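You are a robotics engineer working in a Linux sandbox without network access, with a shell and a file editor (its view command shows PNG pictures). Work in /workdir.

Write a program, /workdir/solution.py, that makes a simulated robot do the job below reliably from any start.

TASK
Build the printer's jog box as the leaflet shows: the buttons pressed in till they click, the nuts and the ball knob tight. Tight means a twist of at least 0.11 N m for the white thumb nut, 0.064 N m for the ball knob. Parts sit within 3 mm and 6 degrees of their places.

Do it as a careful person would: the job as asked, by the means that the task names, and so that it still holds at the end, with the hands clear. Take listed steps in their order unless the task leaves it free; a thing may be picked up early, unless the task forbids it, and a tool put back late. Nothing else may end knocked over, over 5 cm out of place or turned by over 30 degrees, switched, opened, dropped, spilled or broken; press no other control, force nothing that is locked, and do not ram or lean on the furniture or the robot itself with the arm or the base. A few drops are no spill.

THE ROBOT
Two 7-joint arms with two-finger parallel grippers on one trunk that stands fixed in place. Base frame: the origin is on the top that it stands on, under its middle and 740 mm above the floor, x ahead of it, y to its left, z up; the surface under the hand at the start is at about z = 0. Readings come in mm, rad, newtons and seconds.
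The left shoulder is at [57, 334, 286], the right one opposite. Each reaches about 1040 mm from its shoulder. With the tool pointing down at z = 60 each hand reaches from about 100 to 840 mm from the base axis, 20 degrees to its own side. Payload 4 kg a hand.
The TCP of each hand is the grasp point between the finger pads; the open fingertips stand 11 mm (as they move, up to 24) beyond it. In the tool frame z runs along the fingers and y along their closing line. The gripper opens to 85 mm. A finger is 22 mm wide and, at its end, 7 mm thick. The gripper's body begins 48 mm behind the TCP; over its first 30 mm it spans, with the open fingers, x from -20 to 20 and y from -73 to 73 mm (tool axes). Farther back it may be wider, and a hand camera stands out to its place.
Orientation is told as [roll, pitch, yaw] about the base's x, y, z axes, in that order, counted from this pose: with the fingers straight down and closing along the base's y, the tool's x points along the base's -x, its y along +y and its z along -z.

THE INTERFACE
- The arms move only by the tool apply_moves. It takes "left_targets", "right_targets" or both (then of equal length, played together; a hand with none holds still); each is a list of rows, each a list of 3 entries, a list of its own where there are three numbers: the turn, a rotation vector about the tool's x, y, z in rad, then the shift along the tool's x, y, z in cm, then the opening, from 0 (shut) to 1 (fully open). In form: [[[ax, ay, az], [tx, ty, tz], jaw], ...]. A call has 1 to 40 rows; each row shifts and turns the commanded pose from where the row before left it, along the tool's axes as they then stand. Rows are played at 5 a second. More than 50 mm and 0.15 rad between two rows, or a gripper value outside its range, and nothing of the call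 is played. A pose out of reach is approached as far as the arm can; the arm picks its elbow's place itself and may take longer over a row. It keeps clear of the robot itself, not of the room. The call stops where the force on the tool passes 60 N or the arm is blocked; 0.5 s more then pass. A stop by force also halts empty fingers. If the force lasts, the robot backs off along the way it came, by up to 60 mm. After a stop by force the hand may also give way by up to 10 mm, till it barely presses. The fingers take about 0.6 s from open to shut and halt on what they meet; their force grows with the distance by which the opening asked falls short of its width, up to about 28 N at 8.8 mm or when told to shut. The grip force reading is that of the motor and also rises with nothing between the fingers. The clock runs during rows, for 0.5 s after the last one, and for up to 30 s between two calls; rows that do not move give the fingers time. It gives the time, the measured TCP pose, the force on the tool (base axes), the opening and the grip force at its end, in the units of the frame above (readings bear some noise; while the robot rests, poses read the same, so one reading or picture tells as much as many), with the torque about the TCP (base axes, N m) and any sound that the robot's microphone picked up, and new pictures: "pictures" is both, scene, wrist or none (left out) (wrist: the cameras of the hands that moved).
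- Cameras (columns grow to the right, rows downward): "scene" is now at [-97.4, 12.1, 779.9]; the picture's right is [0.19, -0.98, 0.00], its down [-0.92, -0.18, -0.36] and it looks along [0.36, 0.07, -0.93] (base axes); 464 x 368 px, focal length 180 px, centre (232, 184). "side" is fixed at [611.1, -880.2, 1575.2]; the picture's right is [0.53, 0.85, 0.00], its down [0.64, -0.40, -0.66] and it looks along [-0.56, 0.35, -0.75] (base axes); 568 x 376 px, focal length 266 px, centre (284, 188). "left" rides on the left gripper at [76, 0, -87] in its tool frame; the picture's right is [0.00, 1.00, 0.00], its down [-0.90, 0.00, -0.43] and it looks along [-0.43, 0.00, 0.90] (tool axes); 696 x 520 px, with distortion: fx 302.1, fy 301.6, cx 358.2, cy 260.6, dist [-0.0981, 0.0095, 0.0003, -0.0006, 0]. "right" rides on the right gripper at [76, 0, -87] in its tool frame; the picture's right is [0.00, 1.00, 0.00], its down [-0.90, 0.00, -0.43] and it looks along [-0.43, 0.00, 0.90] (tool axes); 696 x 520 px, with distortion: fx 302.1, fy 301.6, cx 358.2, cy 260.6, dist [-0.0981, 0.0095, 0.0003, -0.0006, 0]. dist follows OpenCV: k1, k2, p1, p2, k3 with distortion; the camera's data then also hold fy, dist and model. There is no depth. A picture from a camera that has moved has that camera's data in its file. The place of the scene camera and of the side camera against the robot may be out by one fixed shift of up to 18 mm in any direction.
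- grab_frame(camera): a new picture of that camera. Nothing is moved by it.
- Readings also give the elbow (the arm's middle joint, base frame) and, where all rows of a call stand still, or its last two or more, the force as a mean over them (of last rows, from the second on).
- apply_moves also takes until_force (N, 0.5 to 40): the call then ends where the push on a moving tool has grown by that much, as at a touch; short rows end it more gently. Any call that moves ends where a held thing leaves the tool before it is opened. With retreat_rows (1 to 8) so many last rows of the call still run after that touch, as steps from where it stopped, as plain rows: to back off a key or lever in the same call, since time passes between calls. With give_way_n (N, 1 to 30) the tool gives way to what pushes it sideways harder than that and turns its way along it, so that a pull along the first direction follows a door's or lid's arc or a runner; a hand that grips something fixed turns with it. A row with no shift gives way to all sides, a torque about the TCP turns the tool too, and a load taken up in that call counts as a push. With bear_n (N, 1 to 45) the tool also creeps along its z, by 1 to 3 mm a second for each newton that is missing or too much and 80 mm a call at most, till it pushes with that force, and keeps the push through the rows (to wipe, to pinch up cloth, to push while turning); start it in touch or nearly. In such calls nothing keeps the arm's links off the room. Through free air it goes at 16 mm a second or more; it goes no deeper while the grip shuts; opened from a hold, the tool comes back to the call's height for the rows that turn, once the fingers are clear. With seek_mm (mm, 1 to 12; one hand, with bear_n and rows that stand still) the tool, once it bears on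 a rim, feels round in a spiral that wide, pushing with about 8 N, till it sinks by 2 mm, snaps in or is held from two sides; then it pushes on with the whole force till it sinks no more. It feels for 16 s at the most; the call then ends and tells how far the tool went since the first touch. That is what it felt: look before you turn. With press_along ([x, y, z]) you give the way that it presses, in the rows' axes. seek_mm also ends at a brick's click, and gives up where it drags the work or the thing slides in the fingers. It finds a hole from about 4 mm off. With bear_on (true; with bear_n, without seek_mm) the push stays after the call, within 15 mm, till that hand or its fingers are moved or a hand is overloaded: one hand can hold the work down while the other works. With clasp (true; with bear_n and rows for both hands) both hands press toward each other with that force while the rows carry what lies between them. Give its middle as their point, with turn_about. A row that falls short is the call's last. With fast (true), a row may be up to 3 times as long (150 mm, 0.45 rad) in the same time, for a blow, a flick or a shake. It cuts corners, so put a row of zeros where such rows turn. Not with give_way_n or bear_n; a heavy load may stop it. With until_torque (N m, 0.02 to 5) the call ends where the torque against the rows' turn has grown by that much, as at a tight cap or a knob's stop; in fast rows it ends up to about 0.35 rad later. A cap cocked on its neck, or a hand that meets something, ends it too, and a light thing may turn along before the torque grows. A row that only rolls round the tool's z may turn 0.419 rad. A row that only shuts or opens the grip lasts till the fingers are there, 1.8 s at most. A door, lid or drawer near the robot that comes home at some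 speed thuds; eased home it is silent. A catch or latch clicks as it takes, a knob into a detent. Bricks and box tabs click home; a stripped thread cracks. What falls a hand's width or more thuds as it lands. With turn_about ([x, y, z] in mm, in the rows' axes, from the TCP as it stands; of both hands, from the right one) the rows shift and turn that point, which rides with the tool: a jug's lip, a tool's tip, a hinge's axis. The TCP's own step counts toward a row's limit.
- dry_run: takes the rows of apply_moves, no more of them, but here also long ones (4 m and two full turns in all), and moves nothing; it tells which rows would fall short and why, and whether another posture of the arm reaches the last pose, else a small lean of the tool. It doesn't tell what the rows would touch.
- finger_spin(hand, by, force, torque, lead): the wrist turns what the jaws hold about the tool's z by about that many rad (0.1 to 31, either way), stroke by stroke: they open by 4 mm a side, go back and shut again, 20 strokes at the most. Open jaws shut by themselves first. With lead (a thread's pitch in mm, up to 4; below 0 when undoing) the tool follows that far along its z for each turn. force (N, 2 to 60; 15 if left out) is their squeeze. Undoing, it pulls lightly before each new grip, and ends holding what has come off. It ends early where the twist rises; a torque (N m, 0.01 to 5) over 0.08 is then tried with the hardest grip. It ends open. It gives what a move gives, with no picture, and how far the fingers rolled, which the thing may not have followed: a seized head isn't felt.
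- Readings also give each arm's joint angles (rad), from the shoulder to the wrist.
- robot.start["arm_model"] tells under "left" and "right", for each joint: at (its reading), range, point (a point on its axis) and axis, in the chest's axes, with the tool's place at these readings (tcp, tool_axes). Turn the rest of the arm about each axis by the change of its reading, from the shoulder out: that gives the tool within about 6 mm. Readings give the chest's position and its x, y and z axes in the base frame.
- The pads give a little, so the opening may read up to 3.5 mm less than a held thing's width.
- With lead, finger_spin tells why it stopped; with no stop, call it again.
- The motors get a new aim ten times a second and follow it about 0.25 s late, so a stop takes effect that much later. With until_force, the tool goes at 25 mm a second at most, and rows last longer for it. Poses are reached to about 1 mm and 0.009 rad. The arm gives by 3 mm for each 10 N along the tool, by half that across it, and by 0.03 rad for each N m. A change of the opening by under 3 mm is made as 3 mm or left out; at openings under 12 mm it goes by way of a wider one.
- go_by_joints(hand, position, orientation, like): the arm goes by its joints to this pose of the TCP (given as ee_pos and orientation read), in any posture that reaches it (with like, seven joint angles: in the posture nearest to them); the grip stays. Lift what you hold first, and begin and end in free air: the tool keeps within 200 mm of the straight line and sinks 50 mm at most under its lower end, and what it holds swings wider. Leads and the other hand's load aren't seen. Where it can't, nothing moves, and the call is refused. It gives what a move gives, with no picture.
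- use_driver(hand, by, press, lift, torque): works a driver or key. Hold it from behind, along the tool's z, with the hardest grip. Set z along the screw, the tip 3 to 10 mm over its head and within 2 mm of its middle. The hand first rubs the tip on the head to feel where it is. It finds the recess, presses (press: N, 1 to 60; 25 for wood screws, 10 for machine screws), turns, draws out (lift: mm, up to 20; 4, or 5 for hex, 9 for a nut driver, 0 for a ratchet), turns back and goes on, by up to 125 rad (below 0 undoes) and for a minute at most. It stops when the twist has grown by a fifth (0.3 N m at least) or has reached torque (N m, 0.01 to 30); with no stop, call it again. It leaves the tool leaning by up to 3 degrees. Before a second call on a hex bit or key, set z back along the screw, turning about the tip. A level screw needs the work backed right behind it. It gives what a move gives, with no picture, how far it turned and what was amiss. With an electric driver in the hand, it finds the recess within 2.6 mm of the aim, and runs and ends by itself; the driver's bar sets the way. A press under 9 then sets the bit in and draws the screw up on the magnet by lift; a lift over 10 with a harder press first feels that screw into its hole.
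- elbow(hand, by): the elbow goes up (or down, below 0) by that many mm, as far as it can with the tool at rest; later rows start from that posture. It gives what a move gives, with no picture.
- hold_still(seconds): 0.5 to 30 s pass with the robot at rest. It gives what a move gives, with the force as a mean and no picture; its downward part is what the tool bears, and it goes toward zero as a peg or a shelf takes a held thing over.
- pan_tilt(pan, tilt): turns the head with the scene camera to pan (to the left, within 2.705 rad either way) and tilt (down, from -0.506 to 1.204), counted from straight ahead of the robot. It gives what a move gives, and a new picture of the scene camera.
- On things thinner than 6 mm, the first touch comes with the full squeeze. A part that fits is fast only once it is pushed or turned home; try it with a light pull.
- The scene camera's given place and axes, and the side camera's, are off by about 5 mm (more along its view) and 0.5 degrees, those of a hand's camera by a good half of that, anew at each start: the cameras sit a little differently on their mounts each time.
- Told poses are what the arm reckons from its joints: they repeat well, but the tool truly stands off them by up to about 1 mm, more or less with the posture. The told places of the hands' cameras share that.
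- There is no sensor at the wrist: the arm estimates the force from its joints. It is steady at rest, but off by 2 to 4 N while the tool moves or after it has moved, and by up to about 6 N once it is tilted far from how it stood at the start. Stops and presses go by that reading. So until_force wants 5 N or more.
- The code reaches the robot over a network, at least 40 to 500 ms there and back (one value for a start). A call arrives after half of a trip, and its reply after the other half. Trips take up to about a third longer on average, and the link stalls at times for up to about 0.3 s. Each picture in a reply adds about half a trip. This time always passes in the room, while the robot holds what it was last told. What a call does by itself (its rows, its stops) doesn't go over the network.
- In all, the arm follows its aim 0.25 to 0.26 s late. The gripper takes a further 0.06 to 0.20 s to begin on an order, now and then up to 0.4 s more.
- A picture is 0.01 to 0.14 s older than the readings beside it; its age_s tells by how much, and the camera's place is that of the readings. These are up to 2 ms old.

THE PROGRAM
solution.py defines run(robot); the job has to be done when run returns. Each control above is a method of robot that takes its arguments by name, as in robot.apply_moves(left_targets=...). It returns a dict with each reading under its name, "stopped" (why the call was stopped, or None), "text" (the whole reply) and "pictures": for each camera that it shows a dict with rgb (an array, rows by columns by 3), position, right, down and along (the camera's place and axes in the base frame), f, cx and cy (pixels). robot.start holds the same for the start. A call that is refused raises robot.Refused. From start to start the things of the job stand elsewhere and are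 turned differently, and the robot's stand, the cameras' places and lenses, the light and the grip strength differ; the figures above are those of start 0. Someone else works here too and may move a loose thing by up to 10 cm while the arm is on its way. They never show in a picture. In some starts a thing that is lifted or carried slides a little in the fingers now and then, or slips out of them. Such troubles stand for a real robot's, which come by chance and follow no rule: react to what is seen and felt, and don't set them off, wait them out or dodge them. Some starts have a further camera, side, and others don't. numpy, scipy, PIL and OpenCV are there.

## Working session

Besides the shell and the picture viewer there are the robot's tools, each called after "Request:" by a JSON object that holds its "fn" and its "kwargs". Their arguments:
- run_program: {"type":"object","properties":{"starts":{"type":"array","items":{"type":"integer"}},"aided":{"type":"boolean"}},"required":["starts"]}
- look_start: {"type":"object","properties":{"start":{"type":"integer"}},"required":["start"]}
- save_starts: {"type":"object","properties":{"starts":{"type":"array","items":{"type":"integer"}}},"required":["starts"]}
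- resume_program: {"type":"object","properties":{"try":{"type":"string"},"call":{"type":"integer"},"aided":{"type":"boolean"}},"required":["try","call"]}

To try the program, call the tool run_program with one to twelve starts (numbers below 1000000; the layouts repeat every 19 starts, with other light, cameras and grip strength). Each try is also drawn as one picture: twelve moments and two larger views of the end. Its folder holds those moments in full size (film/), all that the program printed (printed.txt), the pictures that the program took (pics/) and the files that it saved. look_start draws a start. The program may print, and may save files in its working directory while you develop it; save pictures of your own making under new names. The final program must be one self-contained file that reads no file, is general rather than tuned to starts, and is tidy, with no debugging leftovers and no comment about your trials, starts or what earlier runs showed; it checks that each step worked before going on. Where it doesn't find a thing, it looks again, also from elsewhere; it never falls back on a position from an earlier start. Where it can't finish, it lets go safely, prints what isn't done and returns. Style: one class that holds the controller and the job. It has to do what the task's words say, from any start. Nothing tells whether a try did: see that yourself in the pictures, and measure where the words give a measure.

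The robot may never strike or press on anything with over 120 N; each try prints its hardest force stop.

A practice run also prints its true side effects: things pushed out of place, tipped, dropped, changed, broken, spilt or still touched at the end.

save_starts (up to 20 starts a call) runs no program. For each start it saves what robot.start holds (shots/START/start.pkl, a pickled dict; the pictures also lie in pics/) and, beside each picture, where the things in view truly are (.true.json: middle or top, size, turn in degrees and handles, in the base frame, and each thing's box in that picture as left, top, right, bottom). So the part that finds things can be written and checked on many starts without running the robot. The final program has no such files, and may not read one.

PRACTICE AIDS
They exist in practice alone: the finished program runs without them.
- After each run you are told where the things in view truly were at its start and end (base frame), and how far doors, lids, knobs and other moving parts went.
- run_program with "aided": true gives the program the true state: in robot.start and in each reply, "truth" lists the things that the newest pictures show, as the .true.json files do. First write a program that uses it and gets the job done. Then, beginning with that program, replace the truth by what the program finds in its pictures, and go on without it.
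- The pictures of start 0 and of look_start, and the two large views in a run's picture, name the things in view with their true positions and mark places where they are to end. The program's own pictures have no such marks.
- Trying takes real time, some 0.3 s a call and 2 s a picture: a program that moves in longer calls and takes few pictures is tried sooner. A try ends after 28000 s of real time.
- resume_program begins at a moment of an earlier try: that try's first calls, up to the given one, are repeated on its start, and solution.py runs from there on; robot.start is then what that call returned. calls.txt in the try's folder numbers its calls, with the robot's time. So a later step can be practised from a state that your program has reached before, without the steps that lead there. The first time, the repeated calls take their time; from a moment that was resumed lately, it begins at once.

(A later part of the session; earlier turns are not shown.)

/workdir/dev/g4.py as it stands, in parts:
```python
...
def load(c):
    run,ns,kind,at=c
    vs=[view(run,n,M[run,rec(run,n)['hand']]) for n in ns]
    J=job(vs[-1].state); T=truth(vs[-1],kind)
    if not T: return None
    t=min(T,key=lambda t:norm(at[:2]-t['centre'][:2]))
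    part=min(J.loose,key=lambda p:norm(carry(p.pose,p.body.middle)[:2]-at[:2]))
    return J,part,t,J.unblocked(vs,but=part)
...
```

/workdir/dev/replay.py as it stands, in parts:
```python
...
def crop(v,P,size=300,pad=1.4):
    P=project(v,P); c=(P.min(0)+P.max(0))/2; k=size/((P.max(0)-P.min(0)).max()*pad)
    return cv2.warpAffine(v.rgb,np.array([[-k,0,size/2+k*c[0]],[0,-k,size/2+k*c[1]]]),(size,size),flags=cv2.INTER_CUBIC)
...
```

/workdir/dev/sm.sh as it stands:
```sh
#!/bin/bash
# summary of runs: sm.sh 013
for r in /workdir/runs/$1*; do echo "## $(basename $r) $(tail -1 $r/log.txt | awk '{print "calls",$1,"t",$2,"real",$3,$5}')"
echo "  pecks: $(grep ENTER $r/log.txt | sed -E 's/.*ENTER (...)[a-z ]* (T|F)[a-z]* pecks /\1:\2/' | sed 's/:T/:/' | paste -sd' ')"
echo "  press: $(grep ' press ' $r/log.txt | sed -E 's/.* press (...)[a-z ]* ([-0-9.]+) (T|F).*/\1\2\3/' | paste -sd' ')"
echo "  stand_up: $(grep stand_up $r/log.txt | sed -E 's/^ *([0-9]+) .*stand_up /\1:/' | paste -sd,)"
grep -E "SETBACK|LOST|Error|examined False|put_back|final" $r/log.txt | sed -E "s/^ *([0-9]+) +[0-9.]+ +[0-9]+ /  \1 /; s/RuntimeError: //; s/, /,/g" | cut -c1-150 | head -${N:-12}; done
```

Request:
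{"fn": "run_program", "kwargs": {"starts": [22,26,31,37], "aided": true}}

```text
start 22: the program ran to its end; ended at 451 s after 285 calls; force stops 0; side effects: none; picture: runs/013_start22/film.png
truly, at the start (base frame, mm): joystick unit middle [196.0, 180.0, 47.0], turned 3.0 degrees; battery block middle [171.0, 267.0, 12.0], turned -160.0 degrees; radio module middle [257.0, 377.0, 12.0], turned 88.0 degrees; button panel middle [407.0, 250.0, 33.0], turned -90.0 degrees; dust collar middle [480.0, -391.0, 6.0], turned -84.0 degrees; white thumb nut middle [483.0, -195.0, 15.0], turned 11.0 degrees; white thumb nut middle [499.0, 46.0, 12.0], turned 91.0 degrees; ball knob middle [501.0, -272.0, 15.0], turned -119.0 degrees; white push button middle [290.0, -204.0, 22.0], turned 167.0 degrees; green push button middle [133.0, -229.0, 14.0], turned 93.0 degrees; yellow push button middle [361.0, -204.0, 22.0], turned -147.0 degrees; black push button middle [286.0, -358.0, 22.0], turned 29.0 degrees; black push button middle [204.0, -210.0, 22.0], turned 179.0 degrees; stop button middle [103.0, -144.0, 20.0], turned 49.0 degrees; trial print middle [680.0, 500.0, 45.0], turned -76.0 degrees; jog box case middle [340.0, 0.0, 36.0], turned -90.0 degrees
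truly, at the end (base frame, mm): joystick unit middle [340.0, 61.0, 51.0], turned -90.0 degrees; button panel middle [340.0, 0.0, 67.0], turned -90.0 degrees; dust collar middle [480.0, -391.0, 6.0], turned -84.0 degrees; white thumb nut middle [483.0, -195.0, 15.0], turned 11.0 degrees; white thumb nut middle [451.0, 244.0, 20.0], turned 119.0 degrees; ball knob middle [501.0, -272.0, 15.0], turned -119.0 degrees; white push button middle [290.0, -204.0, 22.0], turned 167.0 degrees; green push button middle [133.0, -229.0, 14.0], turned 93.0 degrees; yellow push button middle [361.0, -204.0, 22.0], turned -147.0 degrees; black push button middle [286.0, -358.0, 22.0], turned 29.0 degrees; black push button middle [204.0, -210.0, 22.0], turned 179.0 degrees; stop button middle [103.0, -144.0, 20.0], turned 49.0 degrees; yellow cloth middle [310.0, -631.0, 21.0], its own corners [[252.0, -695.0, 1.0], [227.0, -628.0, 1.0], [382.0, -640.0, 1.0], [358.0, -745.0, 2.0]], 24% lying open; jog box leaflet middle [624.0, -12.0, 133.0], turned -91.0 degrees; jog box case middle [340.0, 0.0, 36.0], turned -90.0 degrees; jog box parts board middle [340.0, 0.0, 10.0], turned -90.0 degrees
battery: the part is no longer there
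nut: stopped in row 38 (left hand): the arm was blocked (forearm on something outside); the commanded pose is now the measured one
^^^
  File "solution.py", line 974, in back_off
    self.move(self.tool() @ frame(-distance * Z))
    ~~~~~~~~~^^^^^^^^^^^^^^^^^^^^^^^^^^^^^^^^^^^^
  File "solution.py", line 971, in move
    self.play(paced([self.tool(), goal], stride, eased=not options), **options)
    ~~~~~~~~~^^^^^^^^^^^^^^^^^^^^^^^^^^^^^^^^^^^^^^^^^^^^^^^^^^^^^^^^^^^^^^^^^^
  File "solution.py", line 968, in play
    raise RuntimeError(self.readings['stopped'] or 'the arm fell short')
RuntimeError: stopped in row 2 (left hand): the arm was blocked (forearm on something outside); the commanded pose is now the measured one

start 26: the program ran to its end; ended at 1450 s after 810 calls; force stops 0; side effects: none; picture: runs/013_start26/film.png
truly, at the start (base frame, mm): joystick unit middle [202.0, 329.0, 47.0], turned -165.0 degrees; radio module middle [218.0, 459.0, 7.0], turned -177.0 degrees; button panel middle [357.0, 300.0, 33.0], turned -90.0 degrees; dust collar middle [443.0, -252.0, 11.0], turned 101.0 degrees; white thumb nut middle [432.0, -154.0, 15.0], turned 9.0 degrees; white thumb nut middle [446.0, 163.0, 12.0], turned -82.0 degrees; ball knob middle [345.0, -298.0, 23.0], turned 33.0 degrees; white push button middle [298.0, -101.0, 22.0], turned -28.0 degrees; yellow push button middle [251.0, -332.0, 14.0], turned -70.0 degrees; black push button middle [174.0, -214.0, 22.0], turned 0.0 degrees; stop button middle [164.0, -119.0, 28.0], turned -100.0 degrees; jog box leaflet middle [573.0, 23.0, 133.0], turned -89.0 degrees; jog box case middle [290.0, 50.0, 36.0], turned -90.0 degrees; jog box parts board middle [290.0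, 50.0, 10.0], turned -90.0 degrees
truly, at the end (base frame, mm): joystick unit middle [292.0, 109.0, 51.0], turned 179.0 degrees; radio module middle [290.0, -15.0, 19.0], turned 90.0 degrees; button panel middle [291.0, 49.0, 67.0], turned -90.0 degrees; white thumb nut middle [241.0, 146.0, 66.0], turned -112.0 degrees; white thumb nut middle [342.0, -47.0, 66.0], turned -3.0 degrees; ball knob middle [345.0, -298.0, 23.0], turned 33.0 degrees; white push button middle [257.0, 49.0, 55.0], turned -11.0 degrees; green push button middle [158.0, -338.0, 13.0], turned 5.0 degrees; yellow push button middle [251.0, -332.0, 14.0], turned -70.0 degrees; black push button middle [57.0, -242.0, 14.0], turned 165.0 degrees; black push button middle [174.0, -214.0, 22.0], turned 0.0 degrees; stop button middle [164.0, -119.0, 28.0], turned -100.0 degrees; yellow cloth middle [259.0, -581.0, 21.0], its own corners [[202.0, -645.0, 1.0], [177.0, -578.0, 1.0], [332.0, -590.0, 1.0], [308.0, -695.0, 2.0]], 24% lying open; purple filament reel middle [575.0, -662.0, 99.0], turned -40.0 degrees; yellow filament reel middle [580.0, -670.0, 33.0], turned -90.0 degrees; trial print middle [630.0, 550.0, 45.0], turned -76.0 degrees
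green button: there is no way to take hold of the part
green button: there is no way to take hold of the part
green button: there is no way to take hold of the part
green button: there is no way to take hold of the part
green button: there is no way to take hold of the part
green button: there is no way to take hold of the part
green button: there is no way to take hold of the part
Traceback (most recent call last):
  File "solution.py", line 1695, in run
    for step in STEPS[len(d.fitted):OPTS.get('until',99)]: d.do_step(*step)
                                                           ~~~~~~~~~^^^^^^^
  File "solution.py", line 1676, in do_step
    super().do_step(kind,x,y)
    ~~~~~~~~~~~~~~~^^^^^^^^^^
  File "solution.py", line 1539, in do_step
    raise RuntimeError(f'the {kind} could not be fitted')
RuntimeError: the green button could not be fitted

start 31: the program ran to its end; ended at 1001 s after 412 calls; force stops 0; side effects: none; picture: runs/013_start31/film.png
truly, at the start (base frame, mm): joystick unit middle [248.0, 266.0, 47.0], turned 107.0 degrees; battery block middle [176.0, 274.0, 13.0], turned 116.0 degrees; radio module middle [220.0, 381.0, 12.0], turned 104.0 degrees; button panel middle [407.0, 250.0, 33.0], turned -90.0 degrees; dust collar middle [509.0, -424.0, 6.0], turned -50.0 degrees; white thumb nut middle [469.0, -132.0, 15.0], turned -107.0 degrees; white thumb nut middle [492.0, 52.0, 11.0], turned 79.0 degrees; ball knob middle [445.0, -336.0, 23.0], turned 164.0 degrees; white push button middle [367.0, -267.0, 22.0], turned 155.0 degrees; green push button middle [165.0, -192.0, 13.0], turned 88.0 degrees; yellow push button middle [328.0, -423.0, 14.0], turned 131.0 degrees; black push button middle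 [275.0, -166.0, 22.0], turned 14.0 degrees; jog box leaflet middle [628.0, 12.0, 133.0], turned -92.0 degrees; jog box case middle [340.0, 0.0, 36.0], turned -90.0 degrees; jog box parts board middle [340.0, 0.0, 10.0], turned -90.0 degrees
truly, at the end (base frame, mm): joystick unit middle [342.0, 62.0, 51.0], turned 89.0 degrees; button panel middle [341.0, 2.0, 67.0], turned -91.0 degrees; dust collar middle [509.0, -424.0, 6.0], turned -50.0 degrees; white thumb nut middle [291.0, 99.0, 66.0], turned 21.0 degrees; ball knob middle [445.0, -336.0, 23.0], turned 164.0 degrees; white push button middle [307.0, 3.0, 55.0], turned 177.0 degrees; green push button middle [249.0, -262.0, 22.0], turned -138.0 degrees; yellow push button middle [328.0, -423.0, 14.0], turned 131.0 degrees; black push button middle [275.0, -166.0, 22.0], turned 14.0 degrees; black push button middle [245.0, -361.0, 22.0], turned -40.0 degrees; stop button middle [162.0, -311.0, 14.0], turned 76.0 degrees; jog box case middle [341.0, 2.0, 36.0], turned -91.0 degrees; jog box parts board middle [340.0, 0.0, 10.0], turned -90.0 degrees; yellow cloth middle [309.0, -631.0, 21.0], its own corners [[252.0, -695.0, 1.0], [227.0, -628.0, 1.0], [382.0, -640.0, 1.0], [358.0, -745.0, 2.0]], 24% lying open; test rail middle [180.0, -225.0, -200.0], turned -90.0 degrees; carriage parts board middle [255.0, 0.0, -211.0], turned -90.0 degrees
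radio: the part is no longer there
green button: there is no way for the arm
green button: there is no way for the arm
green button: there is no way for the arm
green button: there is no way for the arm
      ~~~~~~~~~~~~~~^^
  File "solution.py", line 1355, in let_go
    self.back_off(40)
    ~~~~~~~~~~~~~^^^^
  File "solution.py", line 974, in back_off
    self.move(self.tool() @ frame(-distance * Z))
    ~~~~~~~~~^^^^^^^^^^^^^^^^^^^^^^^^^^^^^^^^^^^^
  File "solution.py", line 971, in move
    self.play(paced([self.tool(), goal], stride, eased=not options), **options)
    ~~~~~~~~~^^^^^^^^^^^^^^^^^^^^^^^^^^^^^^^^^^^^^^^^^^^^^^^^^^^^^^^^^^^^^^^^^^
  File "solution.py", line 968, in play
    raise RuntimeError(self.readings['stopped'] or 'the arm fell short')
RuntimeError: the arm fell short

start 37: the program ran to its end; ended at 1525 s after 583 calls; force stops 0; side effects: none; picture: runs/013_start37/film.png
truly, at the start (base frame, mm): joystick unit middle [50.0, 233.0, 39.0], turned -18.0 degrees; battery block middle [184.0, 301.0, 17.0], turned 28.0 degrees; radio module middle [192.0, 441.0, 11.0], turned -21.0 degrees; button panel middle [357.0, 300.0, 33.0], turned -90.0 degrees; dust collar middle [431.0, -293.0, 14.0], turned 12.0 degrees; white thumb nut middle [407.0, -75.0, 15.0], turned 157.0 degrees; white thumb nut middle [425.0, -169.0, 15.0], turned -136.0 degrees; ball knob middle [378.0, -233.0, 23.0], turned 19.0 degrees; white push button middle [215.0, -335.0, 13.0], turned -152.0 degrees; yellow push button middle [221.0, -175.0, 22.0], turned 117.0 degrees; black push button middle [297.0, -334.0, 14.0], turned -121.0 degrees; black push button middle [282.0, -227.0, 22.0], turned -130.0 degrees; jog box leaflet middle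 [569.0, 53.0, 133.0], turned -94.0 degrees; jog box case middle [290.0, 50.0, 36.0], turned -90.0 degrees; jog box parts board middle [290.0, 50.0, 10.0], turned -90.0 degrees
truly, at the end (base frame, mm): joystick unit middle [292.0, 114.0, 51.0], turned -91.0 degrees; battery block middle [291.0, 47.0, 21.0], turned 88.0 degrees; button panel middle [290.0, 55.0, 67.0], turned -92.0 degrees; dust collar middle [431.0, -293.0, 14.0], turned 12.0 degrees; white thumb nut middle [339.0, -43.0, 66.0], turned 30.0 degrees; white thumb nut middle [243.0, 152.0, 66.0], turned 91.0 degrees; ball knob middle [378.0, -233.0, 23.0], turned 19.0 degrees; white push button middle [256.0, 55.0, 55.0], turned 130.0 degrees; green push button middle [178.0, -259.0, 22.0], turned -119.0 degrees; yellow push button middle [221.0, -175.0, 22.0], turned 117.0 degrees; black push button middle [297.0, -334.0, 14.0], turned -121.0 degrees; black push button middle [282.0, -227.0, 22.0], turned -130.0 degrees; yellow cloth middle [259.0, -581.0, 21.0], its own corners [[202.0, -645.0, 1.0], [177.0, -578.0, 1.0], [332.0, -590.0, 1.0], [308.0, -695.0, 2.0]], 24% lying open; purple filament reel middle [575.0, -662.0, 99.0], turned -40.0 degrees; jog box case middle [291.0, 54.0, 36.0], turned -92.0 degrees; jog box parts board middle [290.0, 50.0, 10.0], turned -90.0 degrees
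radio: the part slipped out of the fingers
radio: the part is no longer there
green button: there is no way for the arm
green button: there is no way for the arm
      ~~~~~~~~~~~~~~^^
  File "solution.py", line 1355, in let_go
    self.back_off(40)
    ~~~~~~~~~~~~~^^^^
  File "solution.py", line 974, in back_off
    self.move(self.tool() @ frame(-distance * Z))
    ~~~~~~~~~^^^^^^^^^^^^^^^^^^^^^^^^^^^^^^^^^^^^
  File "solution.py", line 971, in move
    self.play(paced([self.tool(), goal], stride, eased=not options), **options)
    ~~~~~~~~~^^^^^^^^^^^^^^^^^^^^^^^^^^^^^^^^^^^^^^^^^^^^^^^^^^^^^^^^^^^^^^^^^^
  File "solution.py", line 968, in play
    raise RuntimeError(self.readings['stopped'] or 'the arm fell short')
RuntimeError: the arm fell short
```

```bash
cd /workdir; dev/sm.sh 013
```

```text
## 013_start22 calls 285 t 451.0 real 549 END
  pecks: rad:1 bat:1 joy:1 pan:1
  press: rad0.6F bat-0.7F joy-0.9F
  stand_up: 60:radio,113:battery,259:nut,281:nut,    self.stand_up(part),  File "solution.py", line 1680, in stand_up,    s.say('stand_up',part.kind); super().stand_up(part),  File "solution.py", line 1321, in stand_up
  140 r SETBACK the part is no longer there
  283 l SETBACK stopped in row 38 (left hand): the arm was blocked (forearm on something outside); the commanded pose is now the measured one
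    raise RuntimeError(self.readings['stopped'] or 'the arm fell short')
stopped in row 38 (left hand): the arm was blocked (forearm on something outside); the commanded pose is now the measured one
    t=traceback.format_exc().strip(); s.say('SETBACK',t.split('\n')[-1] if 'RuntimeError:' in t else t); super().let_go()
    raise RuntimeError(self.readings['stopped'] or 'the arm fell short')
stopped in row 2 (left hand): the arm was blocked (forearm on something outside); the commanded pose is now the measured one
## 013_start26 calls 810 t 1450.1 real 2374 END
  pecks: rad:2 bat:1 joy:1 pan:1 nut:1 nut:1 whi:1
  press: rad0.1F bat-0.3F joy-0.4F nut-0.6F nut-0.5F whi-0.2T
  stand_up: 60:radio,121:battery,246:nut,268:nut,419:green button,469:green button,519:green button,600:green button,644:green button,718:green button,770:green button
  461 r SETBACK there is no way to take hold of the part
  509 l SETBACK there is no way to take hold of the part
  560 l SETBACK there is no way to take hold of the part
  634 l SETBACK there is no way to take hold of the part
  684 l SETBACK there is no way to take hold of the part
  760 l SETBACK there is no way to take hold of the part
  808 l SETBACK there is no way to take hold of the part
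    raise RuntimeError(f'the {kind} could not be fitted')
the green button could not be fitted
## 013_start31 calls 412 t 1001.2 real 1598 END
  pecks: rad:1 bat:1 joy:1 pan:1 nut:1 nut:1 whi:1
  press: rad-0.2F bat-0.5F joy-1.0F nut-0.5F nut-0.5F whi-0.2T
  stand_up: 60:radio,124:battery,247:nut,386:green button
  85 r SETBACK the part is no longer there
  404 l SETBACK there is no way for the arm
  406 l SETBACK there is no way for the arm
  408 l SETBACK there is no way for the arm
  410 l SETBACK there is no way for the arm
    raise RuntimeError('there is no way for the arm')
there is no way for the arm
    t=traceback.format_exc().strip(); s.say('SETBACK',t.split('\n')[-1] if 'RuntimeError:' in t else t); super().let_go()
    raise RuntimeError(self.readings['stopped'] or 'the arm fell short')
the arm fell short
## 013_start37 calls 583 t 1525.0 real 2268 END
  pecks: rad:1 bat:4 joy:1 pan:1 nut:1 nut:1 whi:3
  press: rad0.2F bat-0.4F joy-0.7F nut-0.5F nut-0.6F whi-0.3T
  stand_up: 60:radio,158:radio,171:radio,279:joystick,483:white button,544:green button
  94 r SETBACK the part slipped out of the fingers
  111 r examined False radio [324.6,-14.5,111.4] tilt 0 yaw -179.9 low 104.1 | TRUE d[55.6,-6.5,84.4] tilt 0 yaw -35.0 z[20.0,34.0] like 0.00
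  163 r SETBACK the part is no longer there
  577 l SETBACK there is no way for the arm
  581 l SETBACK there is no way for the arm
    raise RuntimeError('there is no way for the arm')
there is no way for the arm
    t=traceback.format_exc().strip(); s.say('SETBACK',t.split('\n')[-1] if 'RuntimeError:' in t else t); super().let_go()
    raise RuntimeError(self.readings['stopped'] or 'the arm fell short')
the arm fell short
```

```bash
cd /workdir; sed -i 's/grep stand_up \$r/grep -E "^ *[0-9]+ .* stand_up [a-z]" $r/; s/grep -E "SETBACK|LOST|Error|examined False|put_back|final" \$r\/log.txt/grep -E "^ *[0-9]+ .*(SETBACK|LOST|Error|examined False|put_back|final)" $r\/log.txt/' dev/sm.sh; f(){ awk -v a=$2 -v b=$3 '$1+0>=a && $1+0<=b' runs/$1/log.txt | grep -v settle | sed -E "s/^ *([0-9]+) +[0-9.]+ +[0-9]+ /\1 /; s/, /,/g" | cut -c1-260; }; f 013_start22 252 284 | head -14; echo; f 013_start31 386 404 | head -14; echo; f 013_start37 544 577 | head -14
```

```text
253 l ==== STEP 4 nut
259 l examined True nut [498.7,46.0,12.4] tilt 89 yaw -52.2 low 0.8 | TRUE d[-0.3,-0.0,0.4] tilt 90 yaw 181.0 z[-3.0,26.0] like 0.25
259 l stand_up nut
261 l grasp lean 11 rel 100 open 37.4 q [0.391,0.757,-0.4,1.726,0.672,0.663,-1.244] pred -1.21
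268 l mv 3 {'until_force': 8} [502.3,46.8,27.1] [0.009,0.213,-3.105] F [0.2,0.1,0.5] w 37.5 
270 l grasped nut [498.8,46.3,12.8] tilt 88 yaw -8.8 low 1.1 | TRUE d[-0.2,0.3,-13.2] tilt 90 yaw 181.0 z[11.0,41.0] w 23.2
273 l mv 10 {'until_force': 6} [454.5,246.2,35.9] [0.0,0.184,-2.623] F [0.5,1.2,1.7] w 23.2 stopped in row 9 (left hand): the force on the tool changed by as much as w
281 l examined True nut [450.4,244.1,19.6] tilt 89 yaw 114.6 low 7.9 | TRUE d[-0.6,0.1,-0.4] tilt 90 yaw 209.0 z[5.0,34.0] like 0.24
281 l stand_up nut
283 l mv 40 {} [479.9,263.8,103.1] [0.079,1.014,0.598] F [-2.2,-2.3,0.7] w 37.5 stopped in row 38 (left hand): the arm was blocked (forearm on something ou the left forearm leant on something,up to 54 N
283 l SETBACK RuntimeError: stopped in row 38 (left hand): the arm was blocked (forearm on something outside); the commanded pose is now the measured one
284 l mv 1 {} [479.7,264.2,103.0] [0.077,1.014,0.595] F [-1.7,-2.4,0.9] w 47.6  the left forearm leant on something,up to 31 N

386 r examined True green button [164.4,-192.4,13.7] tilt 83 yaw -119.1 low 0.4 | TRUE d[-0.6,-0.4,0.7] tilt 84 yaw 178.0 z[-5.0,31.0] like 0.45
386 r stand_up green button
390 l grasp lean 23 rel 60 open 42 q [1.241,0.946,-0.712,1.59,1.108,1.15,0.798] pred 0.87
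397 l mv 3 {'until_force': 8} [152.7,-192.3,26.4] [0.003,-0.428,-0.068] F [-4.4,-0.9,1.2] w 42.0 
399 l grasped green button [164.6,-192.4,13.7] tilt 84 yaw 176.4 low 0.1 | TRUE d[-1.4,0.6,-15.3] tilt 83 yaw 178.0 z[11.0,47.0] w 27.2
402 l mv 9 {'until_force': 6} [243.6,-251.6,37.3] [0.0,1.04,2.098] F [-3.7,3.7,2.9] w 27.2 stopped in row 9 (left hand): the force on the tool changed by as much as w
404 l SETBACK RuntimeError: there is no way for the arm

544 r examined True green button [155.9,-309.8,22.6] tilt 0 yaw 78.7 low 8.3 | TRUE d[-0.1,0.2,0.6] tilt 0 yaw 213.0 z[8.0,37.0] like 0.52
544 r stand_up green button
547 r grasp lean 40 rel 40 open 42 q [-0.492,0.677,-0.005,2.368,-0.248,0.791,-0.037] pred -0.49
551 r mv 3 {'until_force': 8} [163.7,-317.0,41.5] [-0.003,-0.698,2.382] F [-0.2,-0.9,-0.5] w 42.2 
553 r grasped green button [156.0,-309.7,22.6] tilt 0 yaw 121.3 low 8.3 | TRUE d[0.0,0.3,-14.4] tilt 0 yaw 212.0 z[23.0,52.0] w 27.5
556 r mv 10 {'until_force': 6} [180.6,-249.9,41.5] [0.0,-0.696,-1.832] F [-0.7,0.0,-0.3] w 27.5 stopped in row 10 (right hand): the force on the tool changed by as much as
564 r examined True green button [178.0,-259.7,22.5] tilt 0 yaw 146.7 low 8.3 | TRUE d[0.0,0.3,0.5] tilt 0 yaw -29.0 z[8.0,37.0] like 0.59
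568 l grasp lean 0 rel 0 open 42 q [0.967,1.138,-1.0,1.178,0.929,1.278,1.546] pred 1.68
575 l mv 3 {'until_force': 8} [178.2,-259.4,43.5] [0.005,0.003,-0.311] F [-0.9,0.0,-0.8] w 41.9 
577 l grasped green button [177.8,-260.0,22.5] tilt 0 yaw 147.1 low 8.3 | TRUE d[-0.2,0.0,-15.5] tilt 0 yaw -29.0 z[23.0,52.0] w 27.2
577 l SETBACK RuntimeError: there is no way for the arm
```

View /workdir/runs/013_start22/film.png

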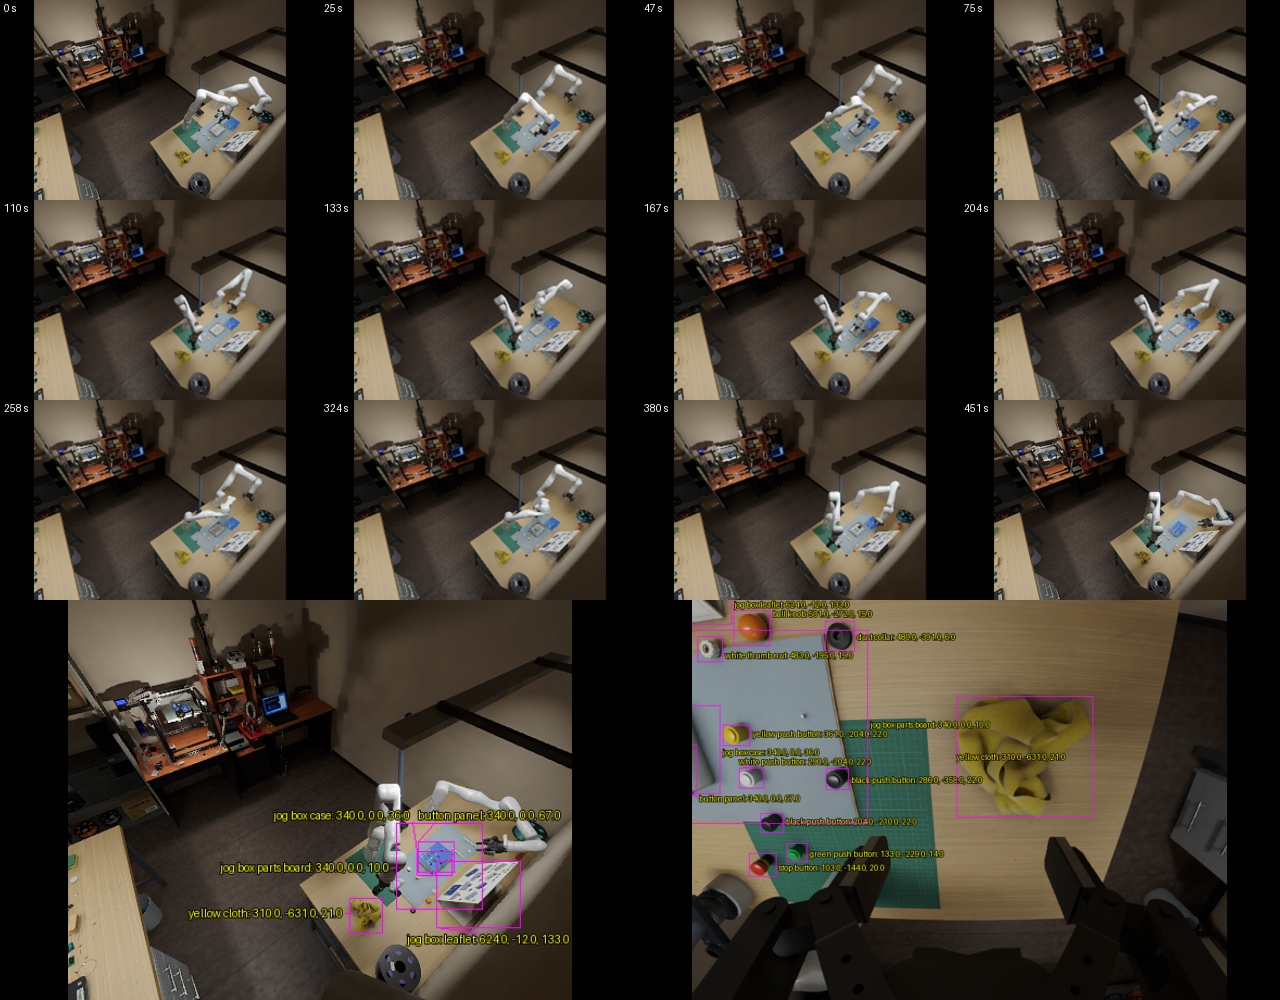

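```bash
cd /workdir; ls runs/013_start22/film; python - <<'E'
from PIL import Image
import glob
f=sorted(glob.glob('/workdir/runs/013_start22/film/*'))
im=Image.open(f[-1]); print(f[-1],im.size)
im=Image.open('/workdir/runs/013_start22/film.png').crop((290,680,572,1000)).resize((846,960),Image.LANCZOS); im.save('/tmp/a.png')
E
cat runs/013_start22/printed.txt | head -3; python - <<'E'
import pickle
d=pickle.load(open('/workdir/runs/013_start22/v0281.pkl','rb'))
print({k:v for k,v in d['state']['readings'].items() if k not in('truth',)}.keys())
import glob
for f in glob.glob('/workdir/shots/*/start.pkl')[:1]:
    s=pickle.load(open(f,'rb')); print(s['arm_model']['left'])
E
```

```text
00_0s.png
01_25s.png
02_47s.png
03_75s.png
04_110s.png
05_133s.png
06_167s.png
07_204s.png
08_258s.png
09_324s.png
10_380s.png
11_451s.png
/workdir/runs/013_start22/film/11_451s.png (640, 400)
battery: the part is no longer there
nut: stopped in row 38 (left hand): the arm was blocked (forearm on something outside); the commanded pose is now the measured one
^^^
dict_keys(['stopped', 'text', 't', 'left_ee_pos', 'left_orientation', 'left_ft_force', 'left_moment', 'left_grip_width', 'left_grasp_force', 'left_joint angles', 'left_elbow', 'right_ee_pos', 'right_orientation', 'right_ft_force', 'right_moment', 'right_grip_width', 'right_grasp_force', 'right_joint angles', 'right_elbow', "left joints allow a turn about the tool's z of", 'chest position', 'chest axes'])
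{'at': [0.27175, 0.04084, -0.27384, 1.65771, 0.01169, 1.44548, 2.59286], 'range': [[-3.05433, 3.05433], [-2.19911, 2.19911], [-3.05433, 3.05433], [0.03491, 2.53073], [-3.05433, 3.05433], [-2.04204, 2.04204], [-3.05433, 3.05433]], 'point': [[60.0, 330.0, -128.3], [61.4, 335.2, 0.0], [71.4, 339.0, 210.2], [76.4, 331.3, 420.5], [249.7, 218.3, 394.3], [339.4, 163.5, 381.0], [339.2, 163.5, 213.5]], 'axis': [[0.0, 0.0, -1.0], [0.2684, 0.9633, 0.0], [0.0394, -0.011, 0.9992], [0.5187, 0.8549, -0.0111], [0.8474, -0.5158, -0.126], [0.52, 0.8541, 0.0006], [-0.0006, 0.0011, -1.0]], 'slides': [False, False, False, False, False, False, False], 'tcp': [339.1, 163.7, 71.5], 'tool_axes': [[-1.0, -0.0019, 0.0006], [-0.0019, 1.0, 0.0011], [-0.0006, 0.0011, -1.0]]}
```

View /tmp/a.png

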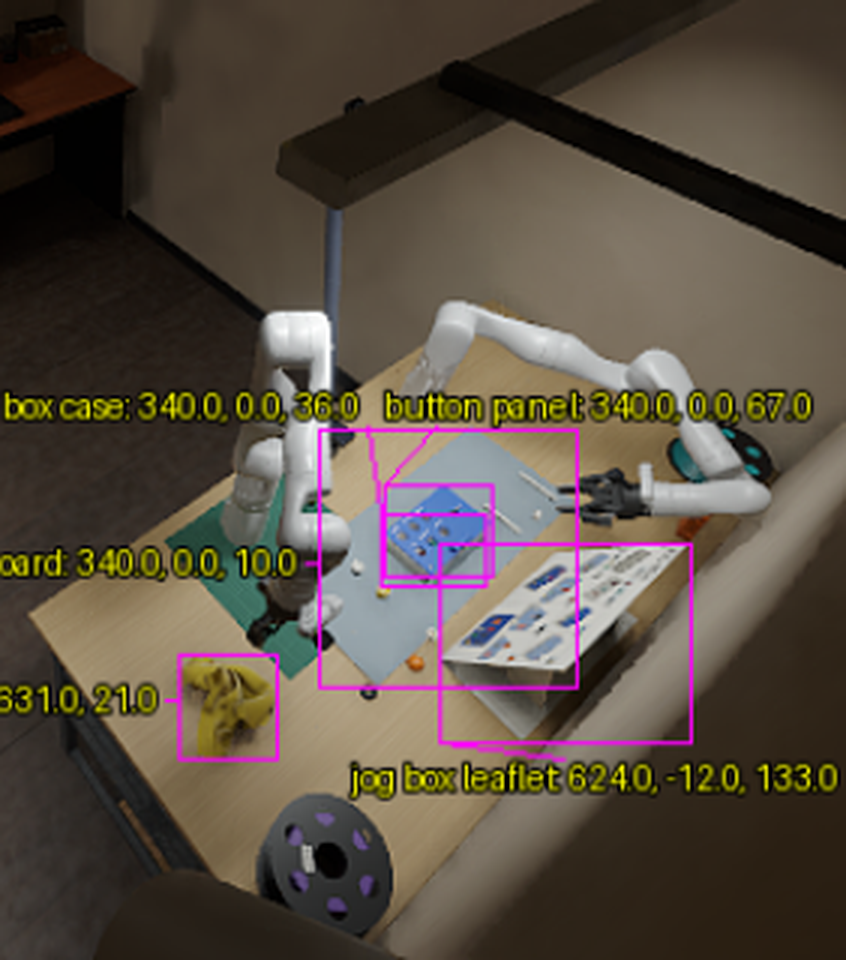

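```bash
cd /workdir; wc -l src/*.py dev/*.py; ls runs
```

```text
   198 src/a_geometry.py
   131 src/b_parts.py
   228 src/c_fitting.py
   144 src/d_finding.py
   205 src/e_planning.py
   681 src/f_job.py
    83 dev/base.py
    15 dev/build.py
    15 dev/c1.py
    34 dev/c2.py
    16 dev/c3.py
     8 dev/c4.py
    21 dev/d1.py
    33 dev/d2.py
    10 dev/d3.py
    14 dev/d4.py
    17 dev/e1.py
    44 dev/e2.py
    34 dev/e3.py
    36 dev/e4.py
    37 dev/e5.py
    17 dev/e6.py
    23 dev/f1.py
    31 dev/g1.py
    30 dev/g2.py
    16 dev/g3.py
    33 dev/g4.py
     9 dev/g5.py
    27 dev/g6.py
    10 dev/g7.py
    18 dev/g8.py
    30 dev/h1.py
    45 dev/h2.py
     7 dev/h3.py
    19 dev/h4.py
    14 dev/h5.py
    27 dev/h6.py
   112 dev/hook.py
    18 dev/m1.py
     4 dev/m2.py
    27 dev/m3.py
    20 dev/m4.py
    16 dev/mont.py
    25 dev/replay.py
    16 dev/v0.py
    43 dev/vis.py
    27 dev/x1.py
  2668 total
002_start0
003_start0
004_start0
005_start0
006_start0
007_start1
007_start2
007_start3
007_start4
007_start5
007_start6
007_start7
007_start8
008_start12
008_start3
008_start6
008_start7
010_start0
010_start15
010_start17
010_start2
012_start15
013_start22
013_start26
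013_start31
013_start37
```

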